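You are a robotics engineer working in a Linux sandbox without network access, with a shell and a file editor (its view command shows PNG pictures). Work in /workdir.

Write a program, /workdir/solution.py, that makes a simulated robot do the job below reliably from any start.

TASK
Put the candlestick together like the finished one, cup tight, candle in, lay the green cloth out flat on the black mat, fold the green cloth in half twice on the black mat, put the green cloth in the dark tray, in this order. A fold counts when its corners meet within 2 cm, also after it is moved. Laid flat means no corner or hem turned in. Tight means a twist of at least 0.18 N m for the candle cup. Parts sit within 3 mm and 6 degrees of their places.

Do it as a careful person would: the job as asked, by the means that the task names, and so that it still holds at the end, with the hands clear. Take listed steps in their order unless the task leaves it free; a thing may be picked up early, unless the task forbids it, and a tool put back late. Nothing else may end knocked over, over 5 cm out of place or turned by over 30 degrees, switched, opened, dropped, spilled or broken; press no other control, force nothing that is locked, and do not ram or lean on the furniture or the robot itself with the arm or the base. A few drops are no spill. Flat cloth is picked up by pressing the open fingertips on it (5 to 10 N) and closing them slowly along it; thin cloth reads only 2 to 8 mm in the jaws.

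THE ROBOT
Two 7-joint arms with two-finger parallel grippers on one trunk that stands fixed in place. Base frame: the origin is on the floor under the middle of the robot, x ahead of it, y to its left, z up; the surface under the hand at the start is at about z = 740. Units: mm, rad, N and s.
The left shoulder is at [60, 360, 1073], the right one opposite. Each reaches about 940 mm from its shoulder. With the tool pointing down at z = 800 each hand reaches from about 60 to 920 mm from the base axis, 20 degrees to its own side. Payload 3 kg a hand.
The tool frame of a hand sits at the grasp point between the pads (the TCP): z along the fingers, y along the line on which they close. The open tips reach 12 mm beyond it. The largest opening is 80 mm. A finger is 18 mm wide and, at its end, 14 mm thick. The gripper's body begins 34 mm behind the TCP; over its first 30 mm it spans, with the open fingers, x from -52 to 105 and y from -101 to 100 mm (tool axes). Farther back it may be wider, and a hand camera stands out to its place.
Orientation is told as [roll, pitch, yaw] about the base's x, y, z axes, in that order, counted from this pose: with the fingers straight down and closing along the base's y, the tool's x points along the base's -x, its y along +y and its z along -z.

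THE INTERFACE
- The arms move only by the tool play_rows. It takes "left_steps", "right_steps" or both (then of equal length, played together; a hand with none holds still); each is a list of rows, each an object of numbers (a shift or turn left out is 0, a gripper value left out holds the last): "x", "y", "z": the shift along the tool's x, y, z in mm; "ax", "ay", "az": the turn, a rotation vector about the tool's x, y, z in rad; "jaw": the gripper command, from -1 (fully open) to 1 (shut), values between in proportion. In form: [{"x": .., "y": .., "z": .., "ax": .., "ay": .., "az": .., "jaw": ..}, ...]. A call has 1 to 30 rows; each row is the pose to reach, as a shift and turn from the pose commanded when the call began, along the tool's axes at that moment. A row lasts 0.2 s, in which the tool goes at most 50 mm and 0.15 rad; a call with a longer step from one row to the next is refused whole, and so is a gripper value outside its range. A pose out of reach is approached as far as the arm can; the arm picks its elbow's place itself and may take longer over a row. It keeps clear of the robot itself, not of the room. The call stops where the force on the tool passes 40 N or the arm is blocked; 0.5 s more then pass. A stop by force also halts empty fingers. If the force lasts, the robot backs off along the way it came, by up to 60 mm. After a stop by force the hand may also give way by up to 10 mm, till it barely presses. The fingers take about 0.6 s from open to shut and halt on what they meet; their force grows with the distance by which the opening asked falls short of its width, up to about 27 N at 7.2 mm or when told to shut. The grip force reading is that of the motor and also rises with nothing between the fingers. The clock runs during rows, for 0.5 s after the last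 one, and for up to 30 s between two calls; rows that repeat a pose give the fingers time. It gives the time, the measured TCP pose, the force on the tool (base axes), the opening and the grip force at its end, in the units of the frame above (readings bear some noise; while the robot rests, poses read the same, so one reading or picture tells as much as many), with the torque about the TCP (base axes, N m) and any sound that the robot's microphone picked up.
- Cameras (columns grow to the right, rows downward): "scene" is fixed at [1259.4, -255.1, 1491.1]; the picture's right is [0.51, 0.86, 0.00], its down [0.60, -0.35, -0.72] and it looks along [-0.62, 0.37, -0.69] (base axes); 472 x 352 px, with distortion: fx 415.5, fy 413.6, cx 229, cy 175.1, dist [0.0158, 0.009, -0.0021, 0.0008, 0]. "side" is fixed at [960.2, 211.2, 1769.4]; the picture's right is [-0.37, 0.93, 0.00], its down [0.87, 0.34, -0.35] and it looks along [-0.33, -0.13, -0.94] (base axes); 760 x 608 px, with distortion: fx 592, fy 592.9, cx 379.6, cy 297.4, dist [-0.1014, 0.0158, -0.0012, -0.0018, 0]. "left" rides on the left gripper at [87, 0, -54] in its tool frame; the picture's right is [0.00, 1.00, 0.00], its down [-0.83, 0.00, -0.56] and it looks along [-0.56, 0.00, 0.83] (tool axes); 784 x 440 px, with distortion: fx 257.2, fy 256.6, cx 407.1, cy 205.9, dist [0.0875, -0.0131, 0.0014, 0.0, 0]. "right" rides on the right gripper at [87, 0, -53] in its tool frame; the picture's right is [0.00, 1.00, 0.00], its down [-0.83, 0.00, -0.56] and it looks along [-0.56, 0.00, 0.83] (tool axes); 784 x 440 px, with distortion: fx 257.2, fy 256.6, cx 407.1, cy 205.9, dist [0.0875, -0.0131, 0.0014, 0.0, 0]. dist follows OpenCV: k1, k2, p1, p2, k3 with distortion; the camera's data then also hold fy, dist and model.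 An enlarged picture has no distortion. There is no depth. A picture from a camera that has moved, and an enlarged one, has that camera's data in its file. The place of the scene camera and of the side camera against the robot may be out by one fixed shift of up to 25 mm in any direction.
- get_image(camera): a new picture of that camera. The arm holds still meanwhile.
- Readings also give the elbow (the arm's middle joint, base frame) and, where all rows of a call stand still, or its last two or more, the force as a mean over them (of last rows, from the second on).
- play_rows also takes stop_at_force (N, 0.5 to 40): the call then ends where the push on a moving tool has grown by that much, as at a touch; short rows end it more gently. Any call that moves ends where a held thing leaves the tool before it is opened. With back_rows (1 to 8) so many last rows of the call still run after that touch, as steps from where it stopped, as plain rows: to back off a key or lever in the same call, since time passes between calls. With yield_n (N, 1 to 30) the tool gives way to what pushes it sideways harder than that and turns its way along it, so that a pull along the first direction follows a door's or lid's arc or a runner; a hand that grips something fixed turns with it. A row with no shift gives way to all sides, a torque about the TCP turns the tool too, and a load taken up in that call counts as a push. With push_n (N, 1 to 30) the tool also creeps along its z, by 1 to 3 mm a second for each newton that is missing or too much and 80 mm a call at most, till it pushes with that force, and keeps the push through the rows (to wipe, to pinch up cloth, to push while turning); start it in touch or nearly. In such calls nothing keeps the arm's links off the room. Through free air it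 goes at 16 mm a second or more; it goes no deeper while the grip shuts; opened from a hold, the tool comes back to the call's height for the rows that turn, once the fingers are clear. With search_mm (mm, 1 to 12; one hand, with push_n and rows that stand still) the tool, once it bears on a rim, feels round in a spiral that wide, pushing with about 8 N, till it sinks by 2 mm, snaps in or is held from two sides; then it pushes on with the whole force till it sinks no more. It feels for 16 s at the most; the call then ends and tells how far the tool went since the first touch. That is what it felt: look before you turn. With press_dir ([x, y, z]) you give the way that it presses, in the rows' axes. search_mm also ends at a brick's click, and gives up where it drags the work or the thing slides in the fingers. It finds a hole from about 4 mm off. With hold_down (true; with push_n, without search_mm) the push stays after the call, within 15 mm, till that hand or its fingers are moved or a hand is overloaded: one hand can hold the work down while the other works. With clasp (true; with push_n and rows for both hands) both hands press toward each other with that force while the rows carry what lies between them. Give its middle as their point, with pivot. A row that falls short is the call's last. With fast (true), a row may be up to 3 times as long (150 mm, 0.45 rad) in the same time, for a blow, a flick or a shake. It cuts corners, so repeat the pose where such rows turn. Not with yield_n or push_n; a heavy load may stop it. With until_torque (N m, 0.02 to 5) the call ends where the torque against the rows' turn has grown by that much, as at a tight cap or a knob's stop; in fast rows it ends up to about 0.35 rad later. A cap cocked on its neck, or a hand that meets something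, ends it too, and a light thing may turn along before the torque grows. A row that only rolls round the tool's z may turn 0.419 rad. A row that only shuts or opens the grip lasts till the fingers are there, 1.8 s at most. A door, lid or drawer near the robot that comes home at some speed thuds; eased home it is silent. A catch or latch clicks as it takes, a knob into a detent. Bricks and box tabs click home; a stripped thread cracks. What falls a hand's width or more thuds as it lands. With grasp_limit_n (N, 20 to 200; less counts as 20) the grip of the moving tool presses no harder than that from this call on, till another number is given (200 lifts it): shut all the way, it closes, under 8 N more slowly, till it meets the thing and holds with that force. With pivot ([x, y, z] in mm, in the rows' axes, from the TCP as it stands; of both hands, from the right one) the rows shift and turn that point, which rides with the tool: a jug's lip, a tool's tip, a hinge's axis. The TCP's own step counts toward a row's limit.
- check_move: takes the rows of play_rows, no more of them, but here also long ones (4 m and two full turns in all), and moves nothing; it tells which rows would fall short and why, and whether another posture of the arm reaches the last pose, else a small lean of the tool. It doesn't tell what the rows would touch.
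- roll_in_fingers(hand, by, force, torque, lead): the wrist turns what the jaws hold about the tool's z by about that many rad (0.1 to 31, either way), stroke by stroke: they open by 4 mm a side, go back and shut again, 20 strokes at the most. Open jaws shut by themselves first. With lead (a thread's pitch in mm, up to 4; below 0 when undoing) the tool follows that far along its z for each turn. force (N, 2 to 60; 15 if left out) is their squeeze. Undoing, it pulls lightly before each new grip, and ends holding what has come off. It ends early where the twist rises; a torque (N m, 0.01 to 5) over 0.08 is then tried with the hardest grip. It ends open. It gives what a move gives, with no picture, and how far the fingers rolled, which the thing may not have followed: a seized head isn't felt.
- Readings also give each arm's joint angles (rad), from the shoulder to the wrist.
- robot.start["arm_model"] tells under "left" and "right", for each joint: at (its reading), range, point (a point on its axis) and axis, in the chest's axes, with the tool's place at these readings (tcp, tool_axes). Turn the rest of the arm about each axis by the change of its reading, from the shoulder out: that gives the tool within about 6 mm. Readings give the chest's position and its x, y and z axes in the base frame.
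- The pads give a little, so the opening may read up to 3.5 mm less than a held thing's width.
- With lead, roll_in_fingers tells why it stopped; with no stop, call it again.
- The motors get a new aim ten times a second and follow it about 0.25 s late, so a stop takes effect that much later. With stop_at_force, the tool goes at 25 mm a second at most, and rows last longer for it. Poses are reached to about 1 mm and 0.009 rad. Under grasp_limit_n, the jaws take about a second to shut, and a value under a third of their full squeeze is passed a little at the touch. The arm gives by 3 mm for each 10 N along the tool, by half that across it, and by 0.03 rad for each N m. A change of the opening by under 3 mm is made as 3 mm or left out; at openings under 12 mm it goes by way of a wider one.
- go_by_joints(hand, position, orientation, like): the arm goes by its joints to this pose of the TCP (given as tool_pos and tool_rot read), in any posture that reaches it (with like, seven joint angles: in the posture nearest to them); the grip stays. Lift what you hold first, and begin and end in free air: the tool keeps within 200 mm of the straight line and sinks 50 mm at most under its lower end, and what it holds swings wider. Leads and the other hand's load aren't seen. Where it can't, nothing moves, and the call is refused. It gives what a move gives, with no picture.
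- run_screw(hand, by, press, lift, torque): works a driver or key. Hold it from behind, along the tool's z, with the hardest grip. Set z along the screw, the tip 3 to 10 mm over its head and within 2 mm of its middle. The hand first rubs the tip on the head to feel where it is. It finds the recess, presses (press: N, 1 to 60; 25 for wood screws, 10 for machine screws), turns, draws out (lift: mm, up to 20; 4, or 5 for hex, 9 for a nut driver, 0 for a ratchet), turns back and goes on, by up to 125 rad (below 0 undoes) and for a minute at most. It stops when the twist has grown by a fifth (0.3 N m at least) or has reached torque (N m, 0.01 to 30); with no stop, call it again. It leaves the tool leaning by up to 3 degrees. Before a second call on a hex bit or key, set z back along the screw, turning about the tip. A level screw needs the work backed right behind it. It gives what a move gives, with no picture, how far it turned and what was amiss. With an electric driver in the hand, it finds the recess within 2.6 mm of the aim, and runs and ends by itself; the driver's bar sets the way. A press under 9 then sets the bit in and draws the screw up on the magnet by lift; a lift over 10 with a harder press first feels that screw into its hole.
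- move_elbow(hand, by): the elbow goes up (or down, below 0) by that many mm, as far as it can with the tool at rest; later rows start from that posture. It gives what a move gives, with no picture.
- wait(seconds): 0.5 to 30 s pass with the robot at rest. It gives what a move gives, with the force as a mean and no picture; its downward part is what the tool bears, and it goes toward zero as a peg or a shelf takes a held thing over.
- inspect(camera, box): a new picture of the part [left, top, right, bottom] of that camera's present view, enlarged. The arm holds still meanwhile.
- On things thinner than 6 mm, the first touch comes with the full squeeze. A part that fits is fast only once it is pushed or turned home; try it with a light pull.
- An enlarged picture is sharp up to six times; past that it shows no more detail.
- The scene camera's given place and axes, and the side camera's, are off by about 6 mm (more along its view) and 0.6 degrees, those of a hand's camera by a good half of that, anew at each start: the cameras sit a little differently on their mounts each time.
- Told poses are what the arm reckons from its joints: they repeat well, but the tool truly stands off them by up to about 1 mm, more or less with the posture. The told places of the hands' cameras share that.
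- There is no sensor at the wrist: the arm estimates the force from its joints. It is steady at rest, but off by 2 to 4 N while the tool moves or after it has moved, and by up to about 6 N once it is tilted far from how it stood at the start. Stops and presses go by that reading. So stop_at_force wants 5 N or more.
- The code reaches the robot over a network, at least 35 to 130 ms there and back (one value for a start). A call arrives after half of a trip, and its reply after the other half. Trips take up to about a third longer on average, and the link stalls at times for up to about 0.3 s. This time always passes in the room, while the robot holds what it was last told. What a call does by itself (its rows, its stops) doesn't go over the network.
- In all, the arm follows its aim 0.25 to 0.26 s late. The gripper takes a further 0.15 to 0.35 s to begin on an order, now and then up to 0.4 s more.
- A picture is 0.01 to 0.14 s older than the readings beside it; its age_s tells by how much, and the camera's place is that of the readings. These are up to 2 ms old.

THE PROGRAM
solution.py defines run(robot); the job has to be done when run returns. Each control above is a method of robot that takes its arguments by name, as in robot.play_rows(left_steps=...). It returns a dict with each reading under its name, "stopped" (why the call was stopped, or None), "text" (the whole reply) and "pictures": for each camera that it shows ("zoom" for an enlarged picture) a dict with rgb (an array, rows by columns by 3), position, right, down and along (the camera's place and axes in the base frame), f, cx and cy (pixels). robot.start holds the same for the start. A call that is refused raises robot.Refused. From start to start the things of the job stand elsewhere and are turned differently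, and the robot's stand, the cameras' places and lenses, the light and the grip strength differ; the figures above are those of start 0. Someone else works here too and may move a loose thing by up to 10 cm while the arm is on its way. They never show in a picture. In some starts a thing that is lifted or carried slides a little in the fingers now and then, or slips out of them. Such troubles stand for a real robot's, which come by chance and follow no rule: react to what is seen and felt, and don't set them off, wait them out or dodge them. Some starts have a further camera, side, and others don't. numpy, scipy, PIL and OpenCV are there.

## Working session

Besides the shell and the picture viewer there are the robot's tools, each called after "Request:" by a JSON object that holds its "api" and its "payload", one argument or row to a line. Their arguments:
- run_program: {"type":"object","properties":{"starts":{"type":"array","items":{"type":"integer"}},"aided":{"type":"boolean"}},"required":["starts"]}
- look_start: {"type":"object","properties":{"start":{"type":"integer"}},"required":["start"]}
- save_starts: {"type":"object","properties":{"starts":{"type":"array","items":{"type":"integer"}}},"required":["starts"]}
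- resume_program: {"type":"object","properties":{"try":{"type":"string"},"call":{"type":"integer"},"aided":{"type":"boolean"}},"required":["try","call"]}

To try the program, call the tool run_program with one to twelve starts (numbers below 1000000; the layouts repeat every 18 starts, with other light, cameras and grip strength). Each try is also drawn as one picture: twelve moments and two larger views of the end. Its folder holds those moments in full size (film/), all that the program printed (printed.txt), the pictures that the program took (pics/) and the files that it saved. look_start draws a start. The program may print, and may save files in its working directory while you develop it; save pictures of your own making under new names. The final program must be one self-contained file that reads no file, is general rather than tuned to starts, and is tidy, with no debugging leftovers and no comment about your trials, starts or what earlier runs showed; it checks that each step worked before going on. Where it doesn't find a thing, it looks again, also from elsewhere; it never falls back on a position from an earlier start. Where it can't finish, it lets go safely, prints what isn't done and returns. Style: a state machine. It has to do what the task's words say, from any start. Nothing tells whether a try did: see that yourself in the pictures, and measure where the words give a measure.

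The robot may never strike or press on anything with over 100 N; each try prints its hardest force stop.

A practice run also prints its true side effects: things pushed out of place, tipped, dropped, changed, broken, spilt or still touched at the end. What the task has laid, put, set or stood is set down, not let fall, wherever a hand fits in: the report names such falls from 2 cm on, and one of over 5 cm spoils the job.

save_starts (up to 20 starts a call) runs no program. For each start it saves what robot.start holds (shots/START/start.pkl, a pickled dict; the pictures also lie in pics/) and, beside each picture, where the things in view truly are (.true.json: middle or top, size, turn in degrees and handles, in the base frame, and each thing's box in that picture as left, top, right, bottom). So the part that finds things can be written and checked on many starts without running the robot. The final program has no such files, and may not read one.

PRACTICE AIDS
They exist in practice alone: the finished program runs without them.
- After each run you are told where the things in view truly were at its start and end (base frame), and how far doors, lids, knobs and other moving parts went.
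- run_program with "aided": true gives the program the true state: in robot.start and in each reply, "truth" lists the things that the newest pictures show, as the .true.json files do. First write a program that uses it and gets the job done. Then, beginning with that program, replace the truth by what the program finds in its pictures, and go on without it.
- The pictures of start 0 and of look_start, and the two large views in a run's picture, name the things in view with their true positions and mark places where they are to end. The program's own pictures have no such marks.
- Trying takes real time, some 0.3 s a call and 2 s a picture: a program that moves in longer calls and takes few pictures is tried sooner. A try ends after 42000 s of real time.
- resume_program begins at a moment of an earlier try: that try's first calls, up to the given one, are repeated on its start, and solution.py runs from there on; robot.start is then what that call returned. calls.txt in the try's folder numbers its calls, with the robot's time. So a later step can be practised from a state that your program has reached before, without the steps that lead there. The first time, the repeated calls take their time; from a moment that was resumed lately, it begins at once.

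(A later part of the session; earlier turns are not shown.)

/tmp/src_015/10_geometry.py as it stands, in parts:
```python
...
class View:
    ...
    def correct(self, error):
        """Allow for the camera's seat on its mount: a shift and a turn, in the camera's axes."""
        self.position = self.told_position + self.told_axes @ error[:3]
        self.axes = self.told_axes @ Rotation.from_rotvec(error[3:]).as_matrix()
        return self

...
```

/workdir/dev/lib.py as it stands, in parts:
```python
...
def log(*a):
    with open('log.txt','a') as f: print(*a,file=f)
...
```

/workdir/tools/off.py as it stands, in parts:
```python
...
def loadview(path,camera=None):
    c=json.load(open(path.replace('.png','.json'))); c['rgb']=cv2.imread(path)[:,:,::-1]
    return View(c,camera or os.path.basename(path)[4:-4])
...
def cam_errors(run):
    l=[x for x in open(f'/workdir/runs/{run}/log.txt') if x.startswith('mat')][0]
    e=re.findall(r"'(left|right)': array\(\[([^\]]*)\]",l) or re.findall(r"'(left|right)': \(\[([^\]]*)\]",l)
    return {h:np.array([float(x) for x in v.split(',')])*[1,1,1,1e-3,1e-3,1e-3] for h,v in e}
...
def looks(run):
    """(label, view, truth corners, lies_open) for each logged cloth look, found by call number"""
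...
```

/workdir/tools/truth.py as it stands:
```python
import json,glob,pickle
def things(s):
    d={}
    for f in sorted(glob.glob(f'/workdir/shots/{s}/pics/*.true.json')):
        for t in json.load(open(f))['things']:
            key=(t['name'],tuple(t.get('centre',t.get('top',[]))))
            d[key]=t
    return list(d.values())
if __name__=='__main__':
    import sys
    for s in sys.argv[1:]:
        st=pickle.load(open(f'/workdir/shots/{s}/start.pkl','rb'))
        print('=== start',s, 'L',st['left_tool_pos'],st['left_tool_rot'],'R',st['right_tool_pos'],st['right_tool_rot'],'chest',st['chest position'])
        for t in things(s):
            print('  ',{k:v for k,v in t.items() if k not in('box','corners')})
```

```bash
cd /workdir; for f in dev/lib.py dev/dbg.py dev/stick1.py dev/cloth3.py dev/res.py dev/r4.py tools/off.py tools/dry_cloth5.py tools/fake2.py tools/seq.py tools/sel.py; do echo "#### $f"; cat $f; done; cat /tmp/gaps.py; ls; ls runs* 2>/dev/null | head -50
```

```text
#### dev/lib.py
import time as _time, sys as _sys, traceback as _tb
STARTS=[[546.9, 179.5, 1081.0], [503.3, 237.9, 984.0], [531.1, 264.3, 994.3], [599.8, 357.1, 1027.2], [628.7, 208.8, 1005.8], [649.5, 241.4, 1083.2], [544.0, 266.3, 1034.1], [646.2, 227.4, 1089.8], [591.4, 168.0, 984.3], [476.9, 203.0, 1015.7], [470.5, 206.8, 1028.1], [578.8, 224.2, 1091.5], [488.5, 215.4, 990.8], [652.1, 199.1, 1008.7], [555.9, 170.2, 1036.3], [479.8, 198.8, 1085.2], [625.7, 274.0, 1054.8], [611.1, 245.1, 990.0]]
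def which(robot): return int(np.argmin(np.linalg.norm(np.array(STARTS)-robot.start['left_tool_pos'],axis=1)))
np.set_printoptions(suppress=True,precision=1,linewidth=200)
_T0=_time.time()
def log(*a):
    with open('log.txt','a') as f: print(*a,file=f)
class Spy:
    def __init__(s,robot):
        s.r=robot; s.start=robot.start; s.Refused=robot.Refused; s.n=0; s.truth={}; s.clock=0; s.note(robot.start)
    def note(s,r):
        if r.get('truth'): s.truth={t['name']:t for t in r['truth']}
    def __getattr__(s,name):
        f=getattr(s.r,name)
        def g(**k):
            s.n+=1; r=f(**k); s.note(r); s.clock=r.get('clock',s.clock)
            opts={a:b for a,b in k.items() if not a.endswith('_steps')}
            line=f'  #{s.n} {name} {opts} t={s.clock} rt={_time.time()-_T0:.0f}'
            for h in HANDS:
                if h+'_steps' in k and h+'_tool_pos' in r: line+=f" |{h[0]} n{len(k[h+'_steps'])} {r[h+'_tool_pos']} {r[h+'_tool_rot']} F{r[h+'_ft_force']} T{r[h+'_torque']} w{r[h+'_width']} g{r[h+'_gripper_force']}"
            extra=[l for l in r['text'].split('\n') if l and not l.startswith(('clock','left_','right_','chest','left joints','right joints'))]
            if name not in('get_image','inspect') and extra: line+=' >> '+' / '.join(extra)[:400]
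            log(line); return r
        return g
def resumed(robot):
    spy=Spy(robot)
    if not all(h in robot.start.get('pictures',{}) for h in HANDS):
        pics={h:spy.get_image(camera=h)['pictures'][h] for h in HANDS}
        spy.start=dict(robot.start,pictures=pics)
    return spy
#### dev/dbg.py
_shots=[0]
def top_picture(spy,view,shape,label,z):
    t=spy.truth.get('green cloth',{}); L=CLOTH_SIDE
    log(label,'area',round(shape.area/L/L,2),'truth',t.get('own_corners'),t.get('lies_open')); r=Rectangle.around(shape.outline); log('RECT',_shots[0]+1,spy.n,r.centre,r.size,round(r.yaw,2),round(shape.area/r.size.prod(),3),'top',t.get('top_z'))
    im=np.ascontiguousarray(view.sample(at(shape.grid.xy,z)))
    px=lambda p:tuple(int(q) for q in (np.asarray(p)[:2]-shape.grid.low)[::-1])
    tips=shape.tips()
    for p in tips: cv2.circle(im,px(p.point),7,(255,0,0))
    for p in t.get('own_corners',[]): cv2.drawMarker(im,px(p),(255,0,255),cv2.MARKER_TILTED_CROSS,7)
    im=np.ascontiguousarray(im[::-1,::-1][110:-110,110:-110])
    for p in tips:
        if p.likeness>0.4: u,v=px(p.point); cv2.putText(im,f'{p.likeness*10:.0f}',(549-u+6,549-v+6),0,0.6,(255,255,0),2)
    cv2.putText(im,f"{label} {shape.area/L/L:.2f} {t.get('lies_open')} #{spy.n}",(3,20),0,0.7,(255,255,0),2)
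    _shots[0]+=1; cv2.imwrite(f'top_{_shots[0]:02d}.png',im[:,:,::-1])
def watch_cloth(spy):
    init=Shape.__init__
    def keep(self,view,z,around): self.view=view; self.z=z; init(self,view,z,around)
    Shape.__init__=keep
    def wrapm(name,after):
        f=getattr(ClothWork,name)
        def g(self,*a,**k):
            log('>',name,*[x for x in a if isinstance(x,(str,float))]); r=f(self,*a,**k); after(self,a,r); return r
        setattr(ClothWork,name,g)
    wrapm('look',lambda s,a,r: (top_picture(spy,r.view,r,getattr(s,'label',''),r.z),setattr(s,'label','again')))
    wrapm('pinch',lambda s,a,r: log('pinched',{h:(s.arms.width(h),g.pose.point[:2],g.inward,round(g.pose.yaw,1)) for h,g in a[0].items()}))
    wrapm('stretch',lambda s,a,r: log('span',round(r)))
    for n in ('spread','trail','fold_first','fold_second','stow'): wrapm(n,lambda s,a,r,n=n: setattr(s,'label',n if n!='spread' else 'toward' if s.turn_over else 'away'))
def quick_survey(b):
    a=b.arms
    views=[a.view(a.reading['pictures'][h],h) for h in HANDS]
    b.mat=find_mat(views,b.table_z); c=b.mat.centre
    b.park('left','right')
    for p in [b.overhead('left',c+[-15,20]),Pose(at(c+[-60,230],1060),-1.57)]:
        b.cruise('left',p); views.append(a.look('left'))
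    b.park('left')
    for p in [Pose(at(c+[-130,-130],1060),0),Pose(at(c+[-20,-170],1060),1.57),b.overhead('right',c+[-15,-20])]:
        b.cruise('right',p); views.append(a.look('right'))
    b.mat,a.camera_error=fit_mat_and_cameras(views,b.mat,b.table_z)
    log('mat',b.mat,{h:np.r_[e[:3],e[3:]*1000] for h,e in a.camera_error.items()})
    b.tray=Rectangle(c+[-5,310],np.array([225.,225]),0)
    o=b.tray.outside(b.grid.xy); b.note_heights(np.where((o<0)&(o>-8),25.0,0.0)); b.top=b.grid.xy[...,0]>560
def clear_foot(b,spy,foot):
    a=b.arms; S=np.array([612.,b.mat.centre[1]-435]); y=0.3
    b.cruise('right',Pose(at(foot,1060),y),width=30); a.move('right',Pose(at(foot,866),y)); a.jaws(0,'right')
    a.move('right',Pose(at(foot,1000),y),Pose(at(S,1000),y),Pose(at(S,872),y),step=30); a.move('right',Pose(at(S,866),y),step=3); a.jaws(40,'right'); b.rise('right')
    b.standing['foot']=[(S,46,26),(S,4,141)]
def side_shot(spy,b,name,pts):
    a=b.arms; b.park('right'); p=np.mean(pts,0)
    b.cruise('left',Pose(at(p+[-215,0],1060),-math.pi,(0.45,0)),width=80); a.move('left',Pose(at(p+[-125,0],810),-math.pi,(0.45,0)))
    v=a.zoom('left',np.r_[at(pts,740),at(pts,790)]); cv2.imwrite(f'side_{name}.png',v.rgb[:,:,::-1]); b.rise('left')
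#### dev/stick1.py
NAMES={'foot':'candlestick foot','ball':'brass ball','stem':'brass stem','collar':'brass collar','drip pan':'drip pan','cup':'candle cup','candle':'red candle'}
def watch_stick(spy,w):
    global locate,locate_any_way_up
    def wrapfit(inner):
        def spied(views,*a):
            r=inner(views,*a); w.last=r; return r
        return spied
    locate=wrapfit(locate); locate_any_way_up=wrapfit(locate_any_way_up)
    sight=w.sight
    def s2(part,reach,*a):
        g=w.stances[part].place
        try: return sight(part,reach,*a)
        finally:
            f,st=w.last; b=st.place; t=spy.truth.get(NAMES[part.name],{})
            log('SIGHT',spy.n,part.name,len(w.stack),f'z{w.hand.point[2]:.0f} yaw{w.hand.yaw:.2f} fit {f:.2f} at {b[0]:.2f} {b[1]:.2f} moved {b[0]-g[0]:.2f} {b[1]-g[1]:.2f} lean {st.tilt:.2f} {angle_of(st.lean):.2f} truth',t.get('centre'),t.get('tilt'),t.get('yaw'))
    w.sight=s2
    for n in ('pick','set_down','lower','true_up_camera','find','turn_cup'):
        def g(*a,n=n,f=getattr(w,n),**k):
            log('>',n,getattr(a[0],'name','') if a else ''); r=f(*a,**k)
            log('<',n,f't={spy.clock}',(r.pose.point,round(r.pose.yaw,2),r.pose.lean,r.opening,'room',round(r.room,1),'right',round(norm(r.righting),2),'w',w.width) if n=='pick' else '',
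                round(w.bottom(),1) if n=='lower' else '',(r,round(w.screwed,2),round(w.hand.point[2],1)) if n=='turn_cup' else '',
                ' '.join(f"{p.name}{s.place}"+(f'L{s.tilt:.2f},{angle_of(s.lean):.2f}' if s.tilt else '') for p,s in w.stances.items()) if n=='find' else ''); return r
        setattr(w,n,g)
def begin(spy,b,w):
    for p,st in b.survey().items(): w.note(p,st.place,st.lean)
    log('mat',b.mat,{h:np.r_[e[:3],e[3:]*1000] for h,e in b.arms.camera_error.items()}); log('table',b.table_z,b.tray,'t',spy.clock)
def do(w,steps,most=6):
    fails=0; lost=False
    while steps and fails<most:
        try:
            if lost: w.put_back(); w.find(); lost=False
            steps[0](); steps.pop(0)
        except Setback as e:
            fails+=1; log('SETBACK',e); print('SETBACK',e); lost=True
    return not steps
def all_steps(w): return [w.stand_foot]+[lambda p=p:w.thread(p) for p in (BALL,STEM,COLLAR,PAN)]+[w.set_on_cup,w.tighten_cup,w.put_in_candle]
def side_look(b,w):
    p=w.stances[FOOT].place; b.cruise('right',Pose(at(p+[30,200],1060),-1.45),width=80); b.arms.zoom('right',at(p,740)+rings([(0,60),(260,30)],8)); b.arms.look('right')
#### dev/cloth3.py
def true_D(spy):
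    c=np.array(spy.truth['green cloth']['own_corners']); return max(norm(a-b) for a,b in itertools.combinations(c,2))
def run(robot):
    k=which(robot); spy=Spy(robot); b=Bench(spy); watch_cloth(spy); w=ClothWork(b)
    try:
        quick_survey(b); b.cruise('right',Pose((700,b.mat.centre[1]-260,1060),0.3)); b.arms.look('right')
        clear_foot(b,spy,np.array(spy.truth['candlestick foot']['centre'][:2]))
        stage=0; cycle=0; trips=0; n=0
        while _time.time()-_T0<BUDGET+500*(stage>0):
            try:
                if stage==0:
                    s=w.look(); n+=1
                    if w.lies_flat(s) or (n>7 and s.area>0.95*CLOTH_SIDE**2):
                        v=(k+cycle)%4; cycle+=1; trips=0; n=0
                        w.SIDEWAYS=v<3; w.PIN=v==1; w.REGRIP=v==2; w.SECOND_OPENING=[50.,55.][(k//4+cycle)%2]
                        log('V',['drag','pin','regrip','edge'][v],w.SECOND_OPENING)
                        w.fold_first(s); stage=1
                    else: w.open_further(s)
                elif stage==1:
                    s=w.look('left',b.mat.centre+[-60,0],360.); r=Rectangle.around(s.outline)
                    if r.size[0]>185 or r.size[1]>325: stage=0; continue
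                    w.fold_second(s); stage=2
                elif stage==2:
                    s=w.look('left',b.mat.centre+[-30,50],300.)
                    if true_D(spy)>45: stage=0; continue
                    w.stow(s); stage=3
                else:
                    s=w.look('left',b.tray.centre,260.); trips+=1
                    if true_D(spy)<32 and trips<3:
                        w.SIDEWAYS=True; w.REGRIP=False; w.PIN=(k+trips)%2==0; log('V','again pin' if w.PIN else 'again drag'); w.fetch(s); stage=2
                    else:
                        w.let_go=[]; w.areas=[]; w.shake_out(s,s.tips()); stage=0
            except Setback as e:
                log('SETBACK',e); w.label='setback'; w.put_down()
                if stage==3 or 'nothing' not in str(e): stage=0
                w.REGRIP=False
    except Exception:
        log(_tb.format_exc()); print(_tb.format_exc()[-200:])
BUDGET=4200
#### dev/res.py
def restore(robot):
    t=min(STATES,key=lambda t:abs(t-robot.start['clock'])); spec,c,E=STATES[t]; c=np.array(c); log('STATE',spec,robot.start['clock'])
    spy=Spy(robot); r=spy.wait(seconds=0.5); pics={h:spy.get_image(camera=h)['pictures'][h] for h in HANDS}; spy.start=dict(r,pictures=pics)
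    b=Bench(spy); watch_cloth(spy); w=ClothWork(b); b.mat=Rectangle(c,np.array([360.,360]),0.); b.arms.camera_error={h:np.array(e) for h,e in E.items()}
    b.tray=Rectangle(c+[-5,310],np.array([225.,225]),0); o=b.tray.outside(b.grid.xy); b.note_heights(np.where((o<0)&(o>-8),25.0,0.0)); b.top=b.grid.xy[...,0]>545
    return spec,spy,b,w
def corners(spy): return np.array(spy.truth['green cloth']['own_corners'])
def report(spy,label):
    c=corners(spy); D=lambda n:max(norm((a-b)[:n]) for a,b in itertools.combinations(c,2))
    print(label,f'D2 {D(2):.0f} D3 {D(3):.0f}',str((c-[0,0,742]).astype(int).tolist()).replace(' ',''))
_n=[0]
def snap(b,hand,point,size,name=''):
    v=b.arms.zoom(hand,np.array(point,float)+size/2*box_corners((-1,1),(-1,1),(-1,1))); _n[0]+=1
    im=np.ascontiguousarray(v.rgb[:,:,::-1]); 
    if v.axes[2,1]>0: im=np.ascontiguousarray(im[::-1,::-1])
    cv2.putText(im,name,(4,22),0,0.8,(0,255,255),2); cv2.imwrite(f'snap_{_n[0]:02d}.png',im)
def side_pose(cam,target,hand='right'):
    """tool pose with the camera at cam, looking about level at target (camera on the side away from the target, fingers leaning toward it)"""
    d=np.array(target,float)-cam; a=angle_of(d); pitch=math.atan2(-d[2],norm(d[:2])); lean=max(0.,math.pi/2-pitch-0.594-0.25)
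    lo=heading(hand,cam)+YAW_RANGE[hand][0]; p=Pose(np.zeros(3),lo+(a-lo)%(2*math.pi),lean*way(a)); return p.to(np.array(cam,float)-p.place([87.,0,-54]))
def peek(spy,b,label,point,size=260.,cams=('scene',)):
    for cam in cams:
        if cam not in spy.r.start.get('pictures',{}) and cam not in _cams: 
            try: _cams[cam]=spy.get_image(camera=cam)['pictures'][cam]
            except spy.Refused: continue
        lens=View(_cams.get(cam) or spy.r.start['pictures'][cam],cam); px=lens.project(np.array(point,float)+size/2*box_corners((-1,1),(-1,1),(-.7,.7)))
        lo,hi=px.min(0),px.max(0); sz=lens.size*np.clip(np.max((hi-lo)/lens.size),1/6,.95); c=np.clip((lo+hi-sz)/2,0,lens.size-sz)
        im=np.ascontiguousarray(spy.inspect(camera=cam,box=[int(v) for v in np.r_[c,c+sz]])['pictures']['zoom']['rgb'][:,:,::-1])
        _n[0]+=1; cv2.putText(im,label,(4,22),0,0.8,(0,255,255),2); cv2.imwrite(f'snap_{_n[0]:02d}.png',im)
    report(spy,label+f" w{b.arms.width('left'):.1f},{b.arms.width('right'):.1f}")
_cams={}
def pair(b,centre,z,angle,span,leans):
    """hands span apart; angle = direction from the right hand to the left; cameras outward, leaning apart"""
    d=way(angle)
    return {'left':Pose(at(centre+d*span/2,z),angle-math.pi,-leans[0]*d),'right':Pose(at(centre-d*span/2,z),angle,leans[1]*d)}
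def squeeze(b,h,pose,opening,press,lift=12.,**opt):
    a=b.arms; a.move(h,pose.moved(UP*6),step=10.); sh=[0]*4+[.25,.5,1]
    a.play({h:[a.aim[h]]*7},{h:[(1-x)*opening for x in sh]},push_n=press,grasp_limit_n=200.,**opt); a.jaws(0.,h); a.move(h,pose.moved(UP*lift),step=6.)
def peeking(spy,b,w,names=('carry','close_on')):
    for n in names:
        def g(*a,f=getattr(w,n),n=n,**k):
            r=f(*a,**k); peek(spy,b,n,b.arms.aim['left'].point-[0,40,20],260.); return r
        setattr(w,n,g)
#### dev/r4.py
def run(robot):
    spec,spy,b,w=restore(robot); a=b.arms; h='left'
    try:
        s=w.look('left',b.mat.centre+[-60,0],360.); report(spy,'strip')
        peeking(spy,b,w)
        w.fold_second(s)
        s=w.look('left',b.mat.centre+[-10,70],300.); report(spy,'packet')
        w.stow(s)
        s=w.look('left',b.tray.centre,260.); peek(spy,b,'tray',at(b.tray.centre,750),200.)
    except Exception: print(_tb.format_exc()[-400:])
#### tools/off.py
# offline helpers: exec the modules
import glob,pickle,json,sys,os
import numpy as np,cv2
sys.path.insert(0,'/workdir/tools')
from truth import things
for f in sorted(glob.glob('/workdir/src/*.py')): exec(compile(open(f).read(),f,'exec'))
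np.set_printoptions(suppress=True,precision=2,linewidth=200)
def start(s): return pickle.load(open(f'/workdir/shots/{s}/start.pkl','rb'))
def loadview(path,camera=None):
    c=json.load(open(path.replace('.png','.json'))); c['rgb']=cv2.imread(path)[:,:,::-1]
    return View(c,camera or os.path.basename(path)[4:-4])
def show(a): return np.ascontiguousarray(a[::-1,::-1])
def tile(ims,cols,path='/workdir/view/a.png',labels=None):
    ims=[np.ascontiguousarray(np.dstack([i]*3) if i.ndim==2 else i).astype(np.uint8) for i in ims]
    H=max(i.shape[0] for i in ims); W=max(i.shape[1] for i in ims)
    ims=[np.pad(i,((0,H-i.shape[0]),(0,W-i.shape[1]),(0,0))) for i in ims]
    for i,l in zip(ims,labels or []): cv2.putText(i,str(l),(3,13),0,0.42,(255,255,0),1)
    ims+=[ims[0]*0]*(-len(ims)%cols)
    cv2.imwrite(path,np.vstack([np.hstack(ims[i:i+cols]) for i in range(0,len(ims),cols)])[:,:,::-1])
import re
def cam_errors(run):
    l=[x for x in open(f'/workdir/runs/{run}/log.txt') if x.startswith('mat')][0]
    e=re.findall(r"'(left|right)': array\(\[([^\]]*)\]",l) or re.findall(r"'(left|right)': \(\[([^\]]*)\]",l)
    return {h:np.array([float(x) for x in v.split(',')])*[1,1,1,1e-3,1e-3,1e-3] for h,v in e}
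def cloth_views(run):
    E=cam_errors(run); out=[]
    zs=[f for f in sorted(glob.glob(f'/workdir/runs/{run}/pics/*zoom.png')) if json.load(open(f.replace('.png','.json')))['position'][2]<1300]
    ls=[x for x in open(f'/workdir/runs/{run}/log.txt') if ' area ' in x]
    for f,l in zip(zs,ls):
        out.append((l.split()[0],loadview(f,'right').correct(E['right']),np.array(eval(l[l.index('[['):l.index(']]')+2])),float(l.split()[-1])))
    return out
def with_hand(v,s,width=80):
    st=start(s%18); h=v.camera; v0=View(st['pictures'][h],h)
    ax=Rotation.from_euler('xyz',st[h+'_tool_rot']).as_matrix()@FINGERS_DOWN
    A=v.told_axes@v0.told_axes.T@ax; p=v.told_position-A@(ax.T@(v0.told_position-st[h+'_tool_pos']))
    v.tool=Pose.from_axes(p,A,0.0)
    for pts in hand_skin(width)[:3]: v.paint(v.hidden,p+pts@A.T)
    m=2*int(v.focal[0]/60)+1; v.hidden=cv2.dilate(v.hidden,np.ones((m,m),np.uint8)); return v
def survey7(s):
    E=cam_errors(f'007_start{s}')
    fs=sorted(glob.glob(f'/workdir/runs/007_start{s}/pics/0[0-3]?_right.png'))[1:]+sorted(glob.glob(f'/workdir/runs/007_start{s}/pics/0[0-3]?_left.png'))[1:]
    vs=[loadview(f) for f in fs]
    return [with_hand(v.correct(E[v.camera]),s) for v in vs]
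NAMES={'foot':'candlestick foot','ball':'brass ball','stem':'brass stem','collar':'brass collar','drip pan':'drip pan','cup':'candle cup','candle':'red candle'}
def looks(run):
    """(label, view, truth corners, lies_open) for each logged cloth look, found by call number"""
    E=cam_errors(run); out=[]; L=open(f'/workdir/runs/{run}/log.txt').read().split('\n')
    for i,l in enumerate(L):
        if l.startswith('RECT') and '[[' in L[i-1]:
            n=int(l.split()[2]); p=L[i-1]; call=[x for x in L[:i] if x.startswith(f'  #{n} ')][0]; h='left' if "'left'" in call else 'right'
            f=glob.glob(f'/workdir/runs/{run}/pics/{n:03d}_*.png')
            if f: out.append((p.split()[0],loadview(f[0],h).correct(E[h]),np.array(eval(p[p.index('[['):p.index(']]')+2])),float(p.split()[-1])))
    return out
#### tools/dry_cloth5.py
exec(open('/workdir/tools/fake.py').read())
def fake_shape(rect):
    s=Shape.__new__(Shape); s.grid=Grid(rect.centre-330,rect.centre+330,1.0); s.mask=rect.outside(s.grid.xy)<0; s.shown=np.ones_like(s.mask)
    s.outline=s.grid.outline(s.mask); s.area=float(s.mask.sum()); s.centre=rect.centre; s.stripes=s.mask&((rect.local(s.grid.xy)[...,0]+rect.size[0]/2)%48.7<9.5); return s
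class F(Fake):
    def play_rows(s,**k):
        r=super().play_rows(**k)
        for h in HANDS:
            if h+'_steps' in k:
                P=s.P[h]; w=r[h+'_width']; z=hand_points(P,w)[:,2].min()-742; room=b.room_for(h,P,w)
                if V or z<-1 or room<4: print('  ',h[0],P.point.round(),round(P.yaw,2),P.lean,'w',round(w),'low',round(z),'room',round(room))
        return r
V=0
r=F(0); b=Bench(r); c=np.array([760.,90]); b.mat=Rectangle(c,np.array([360.,360]),0); b.tray=Rectangle(c+[-5,310],np.array([225.,225]),0)
o=b.tray.outside(b.grid.xy); b.note_heights(np.where((o<0)&(o>-8),25.0,0.0)); b.top=b.grid.xy[...,0]>560
w=ClothWork(b)
R=lambda x,y,a,bb,t=0.03:fake_shape(Rectangle(np.array([x,y],float),np.array([a,bb],float),t))
def home(h='right'): b.park(*[o for o in HANDS if o!=h]); b.cruise(h,b.overhead(h,c))
V=int(sys.argv[1])
for i in range(2):
    home(); s=R(745,80,292,292); g,ch=w.pair_up(s,w.pairs(s,s.tips())); w.stretch=lambda *a:262.; t=r.t; w.spread(g,ch); print('spread',w.turn_over,r.t-t)
home(); w.fold_first(R(745,80,292,292)); print('F1')
for side,pin,re in ((1,0,0),(1,1,0),(1,0,1),(0,0,0)):
    w.SIDEWAYS,w.PIN,w.REGRIP=side,pin,re
    home('left'); w.fold_second(R(686,85,146,292)); print('F2',side)
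    home('left'); w.stow(R(755,165,146,146) if side else R(686,130,146,146)); print('stow')
w.SIDEWAYS=1; home('left'); w.fetch(R(755,392,146,146)); print('fetch')
home('left'); s=R(755,392,146,146); w.shake_out(s,s.tips()); print('shake')
#### tools/fake2.py
exec(open('/workdir/tools/fake.py').read())
class Fake2(Fake):
    def __init__(s,k,move=None):
        super().__init__(k); T={t['name']:t for t in things(k) if 'centre' in t}; s.dy=100.*(k==3)
        s.at={p:at(T[NAMES[p.name]]['centre'][:2],740.) for p in PARTS}; s.hold=None; s.rolled=0; s.worst={}; s.moveit=move
        s.boxes=[((675,875),(-462,-358),(740,762),(150,100,60)),((694,706),(-449,-371),(762,790),(150,100,60)),((767,777),(-444,-376),(762,794),(150,40,40)),((840,860),(-392,-372),(762,1010),(140,85,50)),((840,860),(-448,-428),(762,1010),(140,85,50)),((674,698),(-760,-490),(740,762),(120,60,40)),((642,868),(287,513),(740,765),(95,62,55)),((1045,1065),(-50,-30),(740,986),(200,160,30))]
        s.boxes=[(x,(y[0]+s.dy,y[1]+s.dy),z,c) for x,y,z,c in s.boxes]
        s.cam={}
        for h in HANDS:
            v=View(s.start['pictures'][h],h); A=Rotation.from_euler('xyz',s.start[h+'_tool_rot']).as_matrix()@FINGERS_DOWN
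            s.cam[h]=(A.T@(v.told_position-s.start[h+'_tool_pos']),A.T@v.told_axes,v)
        s.r['text']=''
    def support(s,p):
        b=s.at[p]; f=s.at[FOOT]
        if p is not FOOT and norm(b[:2]-f[:2])<3: return 740+CandlestickWork.SEAT[p]+(3.5*(s.rolled<19) if p is CUP else 0)
        return 740.
    def play_rows(s,**k):
        rows=k.get('right_steps'); s.r=dict(s.r); stop=None
        if rows and 'left_steps' not in k:
            P0=s.P['right']; prev=P0
            for i,r in enumerate(rows):
                P=Pose.from_axes(P0.place([r[a] for a in 'xyz']),P0.axes@Rotation.from_rotvec([r[a] for a in('ax','ay','az')]).as_matrix(),prev.yaw)
                if 'until_torque' in k:
                    s.rolled+=prev.yaw-P.yaw
                    if s.rolled>19: stop='torque'
                prev=P; low=754-P.point[2] if P.point[1]>s.dy-90 else 0
                if s.hold: s.at[s.hold]=P.place(s.off); low=s.support(s.hold)-s.at[s.hold][2]
                if low>0.01:
                    if 'stop_at_force' not in k and low>1: print('   RAM',low)
                    d=P0.axes.T@(UP*low); r=dict(r,**{a:r[a]+d[j] for j,a in enumerate('xyz')}); stop='force'
                    if s.hold: s.at[s.hold][2]+=low
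                s.check(P)
                if stop: k['right_steps']=rows[:i]+[r]; break
            if 'jaw' in rows[-1]:
                w=40*(1-rows[-1]['jaw'])
                if w<1 and not s.hold:
                    for p,b in s.at.items():
                        if norm(b[:2]-P.point[:2])<6 and abs(P.point[2]-b[2]-p.grip)<5: s.hold=p; s.off=P.axes.T@(b-P.point)
                elif s.hold and w>s.hold.width+3: s.at[s.hold][2]=s.support(s.hold); s.hold=None
        s.held=s.hold.width if s.hold and rows else 0
        r=super().play_rows(**k); r['stopped']=stop; r['right_torque']=[0,0,0.35*(s.rolled>19 and s.hold is CUP)]; return r
    def check(s,P):
        pts=np.r_[hand_points(P,s.r['right_width']),forearm_points('right',P)]
        if s.hold: pts=np.r_[pts,s.at[s.hold]+rings(s.hold.profile,12).reshape(-1,3)]
        for i,(x,y,z,c) in enumerate(s.boxes):
            lo,hi=np.array([x,y,z]).T; d=np.linalg.norm(np.maximum(np.maximum(lo-pts,pts-hi),0),axis=1).min(); s.worst['box%d'%i]=min(d,s.worst.get('box%d'%i,99))
        for p,b in s.at.items():
            if p is s.hold or norm(b[:2]-P.point[:2])<8: continue
            for R,H in ([(p.radius,p.height)] if p is not FOOT else [(46,8),(30,20),(3,141)]):
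                d=np.hypot(np.maximum(np.linalg.norm(pts[:,:2]-b[:2],axis=1)-R,0),np.maximum(pts[:,2]-b[2]-H,0)).min(); s.worst[p.name]=min(d,s.worst.get(p.name,99))
    def render(s,h,box=None):
        o,A,v0=s.cam[h]; P=s.P[h]; A=P.axes@A
        c=dict(rgb=np.zeros((440,784,3),np.uint8),position=P.place(o),right=A[:,0],down=A[:,1],along=A[:,2],f=v0.focal[0],cx=v0.middle[0],cy=v0.middle[1])
        if box: k=784/(box[2]-box[0]); c.update(f=c['f']*k,cx=(c['cx']-box[0])*k,cy=(c['cy']-box[1])*k)
        v=View(c,h); im=v.rgb; yy,xx=np.mgrid[:440,:784]; G=v.on_plane(np.c_[xx.ravel(),yy.ravel()],740.).reshape(440,784,3); im[:]=(110,70,45)
        im[(G[...,0]>537)&(G[...,0]<1300)]=(140,120,90); G=v.on_plane(np.c_[xx.ravel(),yy.ravel()],741.).reshape(440,784,3); im[(np.abs(G[...,0]-760)<180)&(np.abs(G[...,1]-90-s.dy)<180)]=(55,55,58)
        items=[(filled(box_corners(x,y,z),30),col) for x,y,z,col in s.boxes]
        for p,b in s.at.items():
            R=rings(p.profile,40); items+=[(b+np.concatenate(q),(170,40,38) if p is CANDLE else (200,160,30)) for q in zip(R,R[1:])]
        for pts,col in sorted(items,key=lambda i:-norm(i[0].mean(0)-v.position)):
            loc=(pts-v.position)@v.axes; pts=pts[loc[:,2]>15]
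            if len(pts)>2:
                px=loc[loc[:,2]>15]; px=px[:,:2]/px[:,2:]*v.focal+v.middle; cv2.fillConvexPoly(im,cv2.convexHull(np.round(np.clip(px,-2e4,2e4)*16).astype(np.int32)),col,cv2.LINE_AA,4)
        c['rgb']=im; return c
    def get_image(s,camera): return dict(s.r,pictures={camera:s.render(camera)},text='')
    def inspect(s,camera,box):
        if s.moveit and s.hold is None and norm(s.at[s.moveit][:2]-s.P['right'].point[:2])<20: s.at[s.moveit]=s.at[s.moveit]+[-30,-28,0]; s.moveit=None
        return dict(s.r,pictures={'zoom':s.render(camera,box)},text='')
#### tools/seq.py
import sys,glob,re,ast,numpy as np,itertools
np.set_printoptions(suppress=True,precision=0,linewidth=200)
for d in sorted(glob.glob(f'/workdir/runs/{sys.argv[1]}_start*'),key=lambda d:int(d.split('start')[-1])):
    out=[]; packs=[]
    for l in open(d+'/log.txt'):
        if l.startswith('V '): out.append('|'); packs.append(l.strip())
        m=re.match(r'(\S*) ?area (\S+) truth (\[.*\]) (\S+)',l)
        if m:
            lab=m[1]; c=np.array(ast.literal_eval(m[3]))
            if lab.startswith(('fold','tray','pat','stow','move','fetch')):
                D=max(np.linalg.norm(a-b) for a,b in itertools.combinations(c,2))
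                if lab=='fold_first':
                    o=np.argsort(c[:,1]); packs.append(f'F1 {c[o[0]]-c[o[1]]} {c[o[2]]-c[o[3]]}')
                else: packs.append(f'{lab[:6]} D{D:.0f} x{c[:,0]-c[:,0].mean()} y{c[:,1]-c[:,1].mean()} z{c[:,2]-742}'.replace('.','').replace('  ',' '))
            else: out.append(f'{lab[:4]}:{float(m[4])*100:.0f}' if m[4]!='None' else lab)
        if l.startswith('RECT') and packs and lab.startswith(('fold','stow','fetch')): packs[-1]+=' '+' '.join(l.split()[1:2])+'#'+l.split('] [')[1].replace(']','')[:40].rstrip()
        if l.startswith('SETBACK'): out.append('!'+l.split()[3][:5])
    print(d.split('start')[-1],' '.join(out))
    for p in packs: print('     ',p)
#### tools/sel.py
# montage of top pictures whose label matches: sel.py run regex width cols [crop]
import sys,glob,re,cv2,numpy as np
run,rx,w,cols=sys.argv[1],sys.argv[2],int(sys.argv[3]),int(sys.argv[4]); crop=int(sys.argv[5]) if len(sys.argv)>5 else 0
ims=[]
for d in sorted(glob.glob(f'/workdir/runs/{run}_start*'),key=lambda d:int(d.split('start')[-1])):
    n=0; V=''
    for l in open(d+'/log.txt'):
        if l.startswith('V '): V=l[2:].strip()
        m=re.match(r'(\S*) ?area (\S+) truth',l)
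        if m:
            n+=1
            if re.search(rx,m[1]+' '+m[2]):
                im=cv2.imread(f'{d}/top_{n:02d}.png'); im=im[crop:im.shape[0]-crop,crop:im.shape[1]-crop]; im=cv2.resize(im,(w,w),interpolation=cv2.INTER_AREA)
                cv2.putText(im,f"{d.split('start')[-1]}/{n} {V}",(3,w-6),0,0.5,(0,255,255),1); ims.append(im)
ims+=[ims[0]*0]*(-len(ims)%cols)
cv2.imwrite('/workdir/view/a.png',np.vstack([np.hstack(ims[i:i+cols]) for i in range(0,len(ims),cols)]))
exec(open('/workdir/tools/off.py').read())
np.set_printoptions(precision=0)
ims=[];labs=[]
for k in range(12):
    for lab,v,c,lo in looks(f'016_start{k}'):
        if lo<0.93: continue
        s=Shape(v,746.,c[:,:2].mean(0)); r=Rectangle.around(s.outline); g=s.corner_gaps(); row=[]
        for p,gap in g:
            i=np.argmin(np.linalg.norm(c[:,:2]-p,axis=1)); d=norm(c[i,:2]-p); row.append(f'{gap:3.0f}/{d:3.0f}/z{c[i,2]-742:<3.0f}')
            if gap>6 or d>14:
                gr=Grid(p-45,p+45,0.6); ims.append(show(v.sample(at(gr.xy,746.)))); labs.append(f'{k} g{gap:.0f} d{d:.0f} z{c[i,2]-742:.0f}')
        print(k,lab[:4],lo,round(s.area/292**2,3),r.size,' '.join(row))
tile(ims[:60],10,labels=labs)
dev
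pics
runs
shots
solution.py
src
start0
tools
view
002_start0
003_start0
003_start2
004_start0
005_start0
005_start1
005_start2
005_start4
005_start5
005_start6
006_start16
006_start2
006_start4
006_start5
006_start7
006_start8
007_start0
007_start1
007_start10
007_start11
007_start2
007_start3
007_start4
007_start5
007_start6
007_start7
007_start8
007_start9
008_start8
009_start0
009_start1
009_start10
009_start11
009_start2
009_start3
009_start4
009_start5
009_start6
009_start7
009_start8
009_start9
010_start0
011_start0
011_start1
011_start10
011_start11
011_start2
011_start3
011_start4
011_start5
```

```bash
cd /workdir; ls runs/016_start0/pics | head -40; grep -n "inspect\|get_image" runs/016_start0/log.txt | head -20; head -30 runs/016_start0/calls.txt
```

```text
000_left.json
000_left.png
000_right.json
000_right.png
000_scene.json
000_scene.png
000_side.json
000_side.png
005_left.json
005_left.png
008_left.json
008_left.png
011_right.json
011_right.png
014_right.json
014_right.png
016_right.json
016_right.png
020_right.json
020_right.png
033_zoom.json
033_zoom.png
057_zoom.json
057_zoom.png
082_zoom.json
082_zoom.png
105_zoom.json
105_zoom.png
127_zoom.json
127_zoom.png
145_zoom.json
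145_zoom.png
148_zoom.json
148_zoom.png
170_zoom.json
170_zoom.png
192_zoom.json
192_zoom.png
194_right.json
194_right.png
4:  #4 get_image {'camera': 'left'} t=7.5 rt=20
6:  #6 get_image {'camera': 'left'} t=10.9 rt=31
9:  #9 get_image {'camera': 'right'} t=15.4 rt=44
11:  #11 get_image {'camera': 'right'} t=18.2 rt=54
13:  #13 get_image {'camera': 'right'} t=20.9 rt=61
17:  #16 get_image {'camera': 'right'} t=26.3 rt=77
28:  #26 inspect {'camera': 'right', 'box': [156, 0, 650, 277]} t=46.2 rt=137
51:  #43 inspect {'camera': 'right', 'box': [153, 0, 648, 277]} t=86.6 rt=376
79:  #63 inspect {'camera': 'right', 'box': [154, 0, 650, 278]} t=131.7 rt=671
106:  #82 inspect {'camera': 'right', 'box': [152, 0, 647, 277]} t=173.2 rt=944
131:  #100 inspect {'camera': 'left', 'box': [179, 0, 636, 256]} t=212.7 rt=1186
153:  #116 inspect {'camera': 'left', 'box': [210, 17, 605, 238]} t=245.1 rt=1368
159:  #119 inspect {'camera': 'right', 'box': [156, 0, 650, 277]} t=250.5 rt=1380
186:  #138 inspect {'camera': 'right', 'box': [154, 0, 649, 278]} t=296.0 rt=1670
213:  #157 inspect {'camera': 'right', 'box': [151, 0, 649, 279]} t=342.6 rt=1968
215:  #159 get_image {'camera': 'right'} t=343.9 rt=1972
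238:  #176 inspect {'camera': 'right', 'box': [151, 0, 647, 278]} t=383.5 rt=2138
266:  #196 inspect {'camera': 'right', 'box': [152, 0, 649, 279]} t=430.9 rt=2414
268:  #198 get_image {'camera': 'right'} t=432.4 rt=2418
291:  #215 inspect {'camera': 'right', 'box': [153, 0, 648, 277]} t=468.2 rt=2581
1 2.6 s play_rows
2 5.7 s play_rows
3 7.5 s play_rows
4 7.6 s get_image
5 10.9 s play_rows
6 11.0 s get_image
7 13.4 s play_rows
8 15.4 s play_rows
9 15.4 s get_image
10 18.2 s play_rows
11 18.3 s get_image
12 20.9 s play_rows
13 20.9 s get_image
14 25.1 s play_rows
15 26.3 s play_rows
16 26.5 s get_image
17 28.8 s play_rows
18 30.5 s play_rows
19 31.7 s play_rows
20 36.1 s play_rows
21 37.3 s play_rows
22 38.5 s play_rows
23 40.9 s play_rows
24 44.8 s play_rows
25 46.2 s play_rows
26 46.2 s inspect
27 47.4 s check_move
28 50.8 s play_rows
29 52.8 s play_rows
30 55.7 s play_rows
```

```bash
cd /workdir; python - <<'E'
s=open('tools/off.py').read()
i=s.index('def looks(run)')
s=s[:i]+'''def looks(run):
    """(label, view, truth corners, lies_open) for each logged cloth look; pictures paired with the picture calls in order"""
    E=cam_errors(run); out=[]; L=open(f'/workdir/runs/{run}/log.txt').read().split('\\n')
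    fs=[f for f in sorted(glob.glob(f'/workdir/runs/{run}/pics/*.png'),key=lambda f:int(os.path.basename(f).split('_')[0])) if not os.path.basename(f).startswith('000')]
    calls=[l for l in L if re.match(r'  #\\d+ (get_image|inspect)',l)]
    by={int(l.split()[0][1:]):(f,'left' if "'left'" in l else 'right') for l,f in zip(calls,fs)}
    for i,l in enumerate(L):
        if l.startswith('RECT') and '[[' in L[i-1]:
            n=int(l.split()[2]); p=L[i-1]
            if n in by:
                f,h=by[n]; out.append((p.split()[0],loadview(f,h).correct(E[h]),np.array(eval(p[p.index('[['):p.index(']]')+2])),float(p.split()[-1])))
    return out
'''
open('tools/off.py','w').write(s)
E
timeout 400 python /tmp/gaps.py
```

```text
0 towa 0.98 1.0 [296. 298.]  -4/ 10/z1     3/  1/z1     0/  5/z1    -1/  0/z9  
0 towa 0.95 0.973 [292. 299.]   0/  5/z12   -5/  5/z12   -1/  4/z17    8/  8/z1  
1 away 0.99 1.023 [297. 301.]  -2/  1/z8     3/ 16/z21    2/  3/z7     4/  4/z1  
1 towa 0.97 1.007 [297. 300.]  -1/  4/z7     5/ 18/z21    1/  2/z6     7/ 11/z1  
1 away 0.96 1.033 [299. 306.]   2/  3/z1    -4/  7/z11    5/  9/z3     4/  5/z0  
1 setb 0.97 0.999 [294. 301.]   4/  8/z-1   -2/  6/z11    4/  8/z3     2/  4/z1  
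2 away 0.99 1.017 [298. 299.]   1/  2/z6    -1/  3/z13    3/  2/z1     3/ 10/z15 
2 towa 0.97 1.002 [293. 301.]  -1/  5/z16   -1/  4/z13    2/  2/z1    10/ 23/z25 
2 away 0.98 1.005 [298. 296.]   3/  4/z5    10/ 12/z1     5/  7/z1     3/  2/z-1 
2 towa 0.96 0.996 [297. 295.]   4/  3/z1    10/ 15/z1     5/  4/z1    -1/ 11/z1  
2 away 0.95 0.98 [296. 297.]  16/ 27/z22   -1/  5/z5    -6/  6/z19    1/  5/z8  
3 towa 0.97 0.995 [291. 301.]   2/ 15/z1     5/  2/z1     6/ 11/z12    2/  1/z1  
3 towa 0.96 0.999 [297. 298.]   2/  4/z1     8/ 19/z14    2/  8/z13   -2/ 11/z1  
4 towa 0.97 0.987 [293. 298.]   2/ 14/z1     4/  7/z1     2/  2/z1    -4/  4/z12 
4 away 0.95 0.966 [297. 292.]   1/  1/z5     4/  7/z15    1/  3/z7     9/  8/z-1 
4 towa 0.94 0.974 [297. 295.]   4/  2/z2     1/ 10/z16    3/  4/z5     3/ 10/z1  
4 away 0.98 0.998 [294. 296.]   1/  4/z0    -0/  2/z9     3/ 11/z17    2/  2/z1  
5 towa 0.94 0.971 [291. 302.]  -1/ 12/z1     2/  1/z1     5/ 31/z1    -5/  4/z1  
5 away 0.97 1.011 [295. 299.]   0/  1/z4    -1/  6/z18   -2/  2/z13    3/ 13/z20 
5 towa 0.97 0.995 [292. 300.]  -3/  2/z5    -2/  3/z4     2/  2/z6     2/  0/z1  
5 towa 0.98 1.006 [298. 300.]   0/  2/z7    -3/  5/z7    -0/  1/z8     5/  4/z1  
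6 towa 0.99 1.012 [297. 299.]  18/ 45/z1     2/  1/z1     1/  2/z1     3/  3/z1  
6 away 0.99 1.017 [297. 300.]  -0/  0/z5    15/ 25/z21   -4/  1/z13   -0/  1/z5  
6 towa 0.97 1.008 [294. 302.]   2/  4/z1    15/ 26/z21   -2/  2/z12    0/  4/z9  
6 away 0.99 1.018 [296. 302.]   5/  8/z8    -0/  6/z17    2/  8/z1     1/  3/z1  
6 towa 0.95 0.993 [295. 299.]   0/ 22/z21   -1/  4/z10    3/  3/z2     1/ 18/z1  
7 towa 0.97 1.008 [301. 299.]   4/  3/z1     2/ 11/z18   16/ 48/z5     2/  5/z1  
8 away 0.98 1.008 [300. 295.]  -0/  1/z7    -1/  4/z7     3/  1/z1    -1/  4/z1  
8 towa 0.98 1.004 [294. 300.]  -3/  4/z13   -2/  2/z8     2/  2/z1     7/  8/z1  
9 away 0.97 1.004 [295. 300.]   7/ 10/z4     1/  3/z1    -1/ 19/z1     1/  2/z1  
9 towa 0.97 0.995 [291. 303.]   0/ 16/z9     1/  1/z1     2/ 12/z1    -3/  9/z1  
9 away 0.98 1.021 [297. 301.]  -1/  4/z15    3/ 11/z10    1/  6/z15    9/ 22/z27 
9 towa 0.96 0.985 [297. 299.]  -1/  2/z1    -2/  4/z11    4/  5/z1    18/ 17/z1  
9 away 0.99 1.018 [299. 298.]   4/  3/z1    -3/  1/z10   16/ 19/z16    2/  6/z13 
9 towa 0.98 1.016 [297. 300.]   7/  8/z7    -2/  3/z10   15/ 21/z15    1/  5/z15 
10 away 0.99 1.021 [299. 302.]   1/  3/z9     0/  3/z6     4/  3/z1    -0/  3/z-1 
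10 towa 0.98 1.014 [299. 299.]  -0/  4/z8    -0/  6/z7     3/  5/z1     3/  4/z1  
10 towa 0.97 0.999 [299. 295.]  -1/  2/z7    -2/  5/z4     1/  4/z7     3/  6/z14 
10 towa 0.96 0.992 [293. 299.]  -5/  6/z1     5/  4/z-1    2/  8/z14   -0/  3/z12 
10 away 0.98 1.005 [297. 300.]   3/  5/z11   -0/ 12/z19    5/  6/z1     1/  1/z1  
11 towa 0.97 0.999 [291. 301.]   4/  8/z1    -0/  2/z1     3/  3/z4     0/  1/z7  
11 towa 0.96 0.983 [297. 296.]  -4/  9/z1    13/ 20/z9    11/ 17/z16   -4/  8/z1  
11 away 0.96 1.0 [298. 297.]  15/ 24/z12    3/ 15/z19   16/ 42/z13    5/  5/z1  
11 away 0.99 1.019 [297. 299.]   0/  1/z1    11/ 23/z2     5/  9/z14    3/  3/z2  
```

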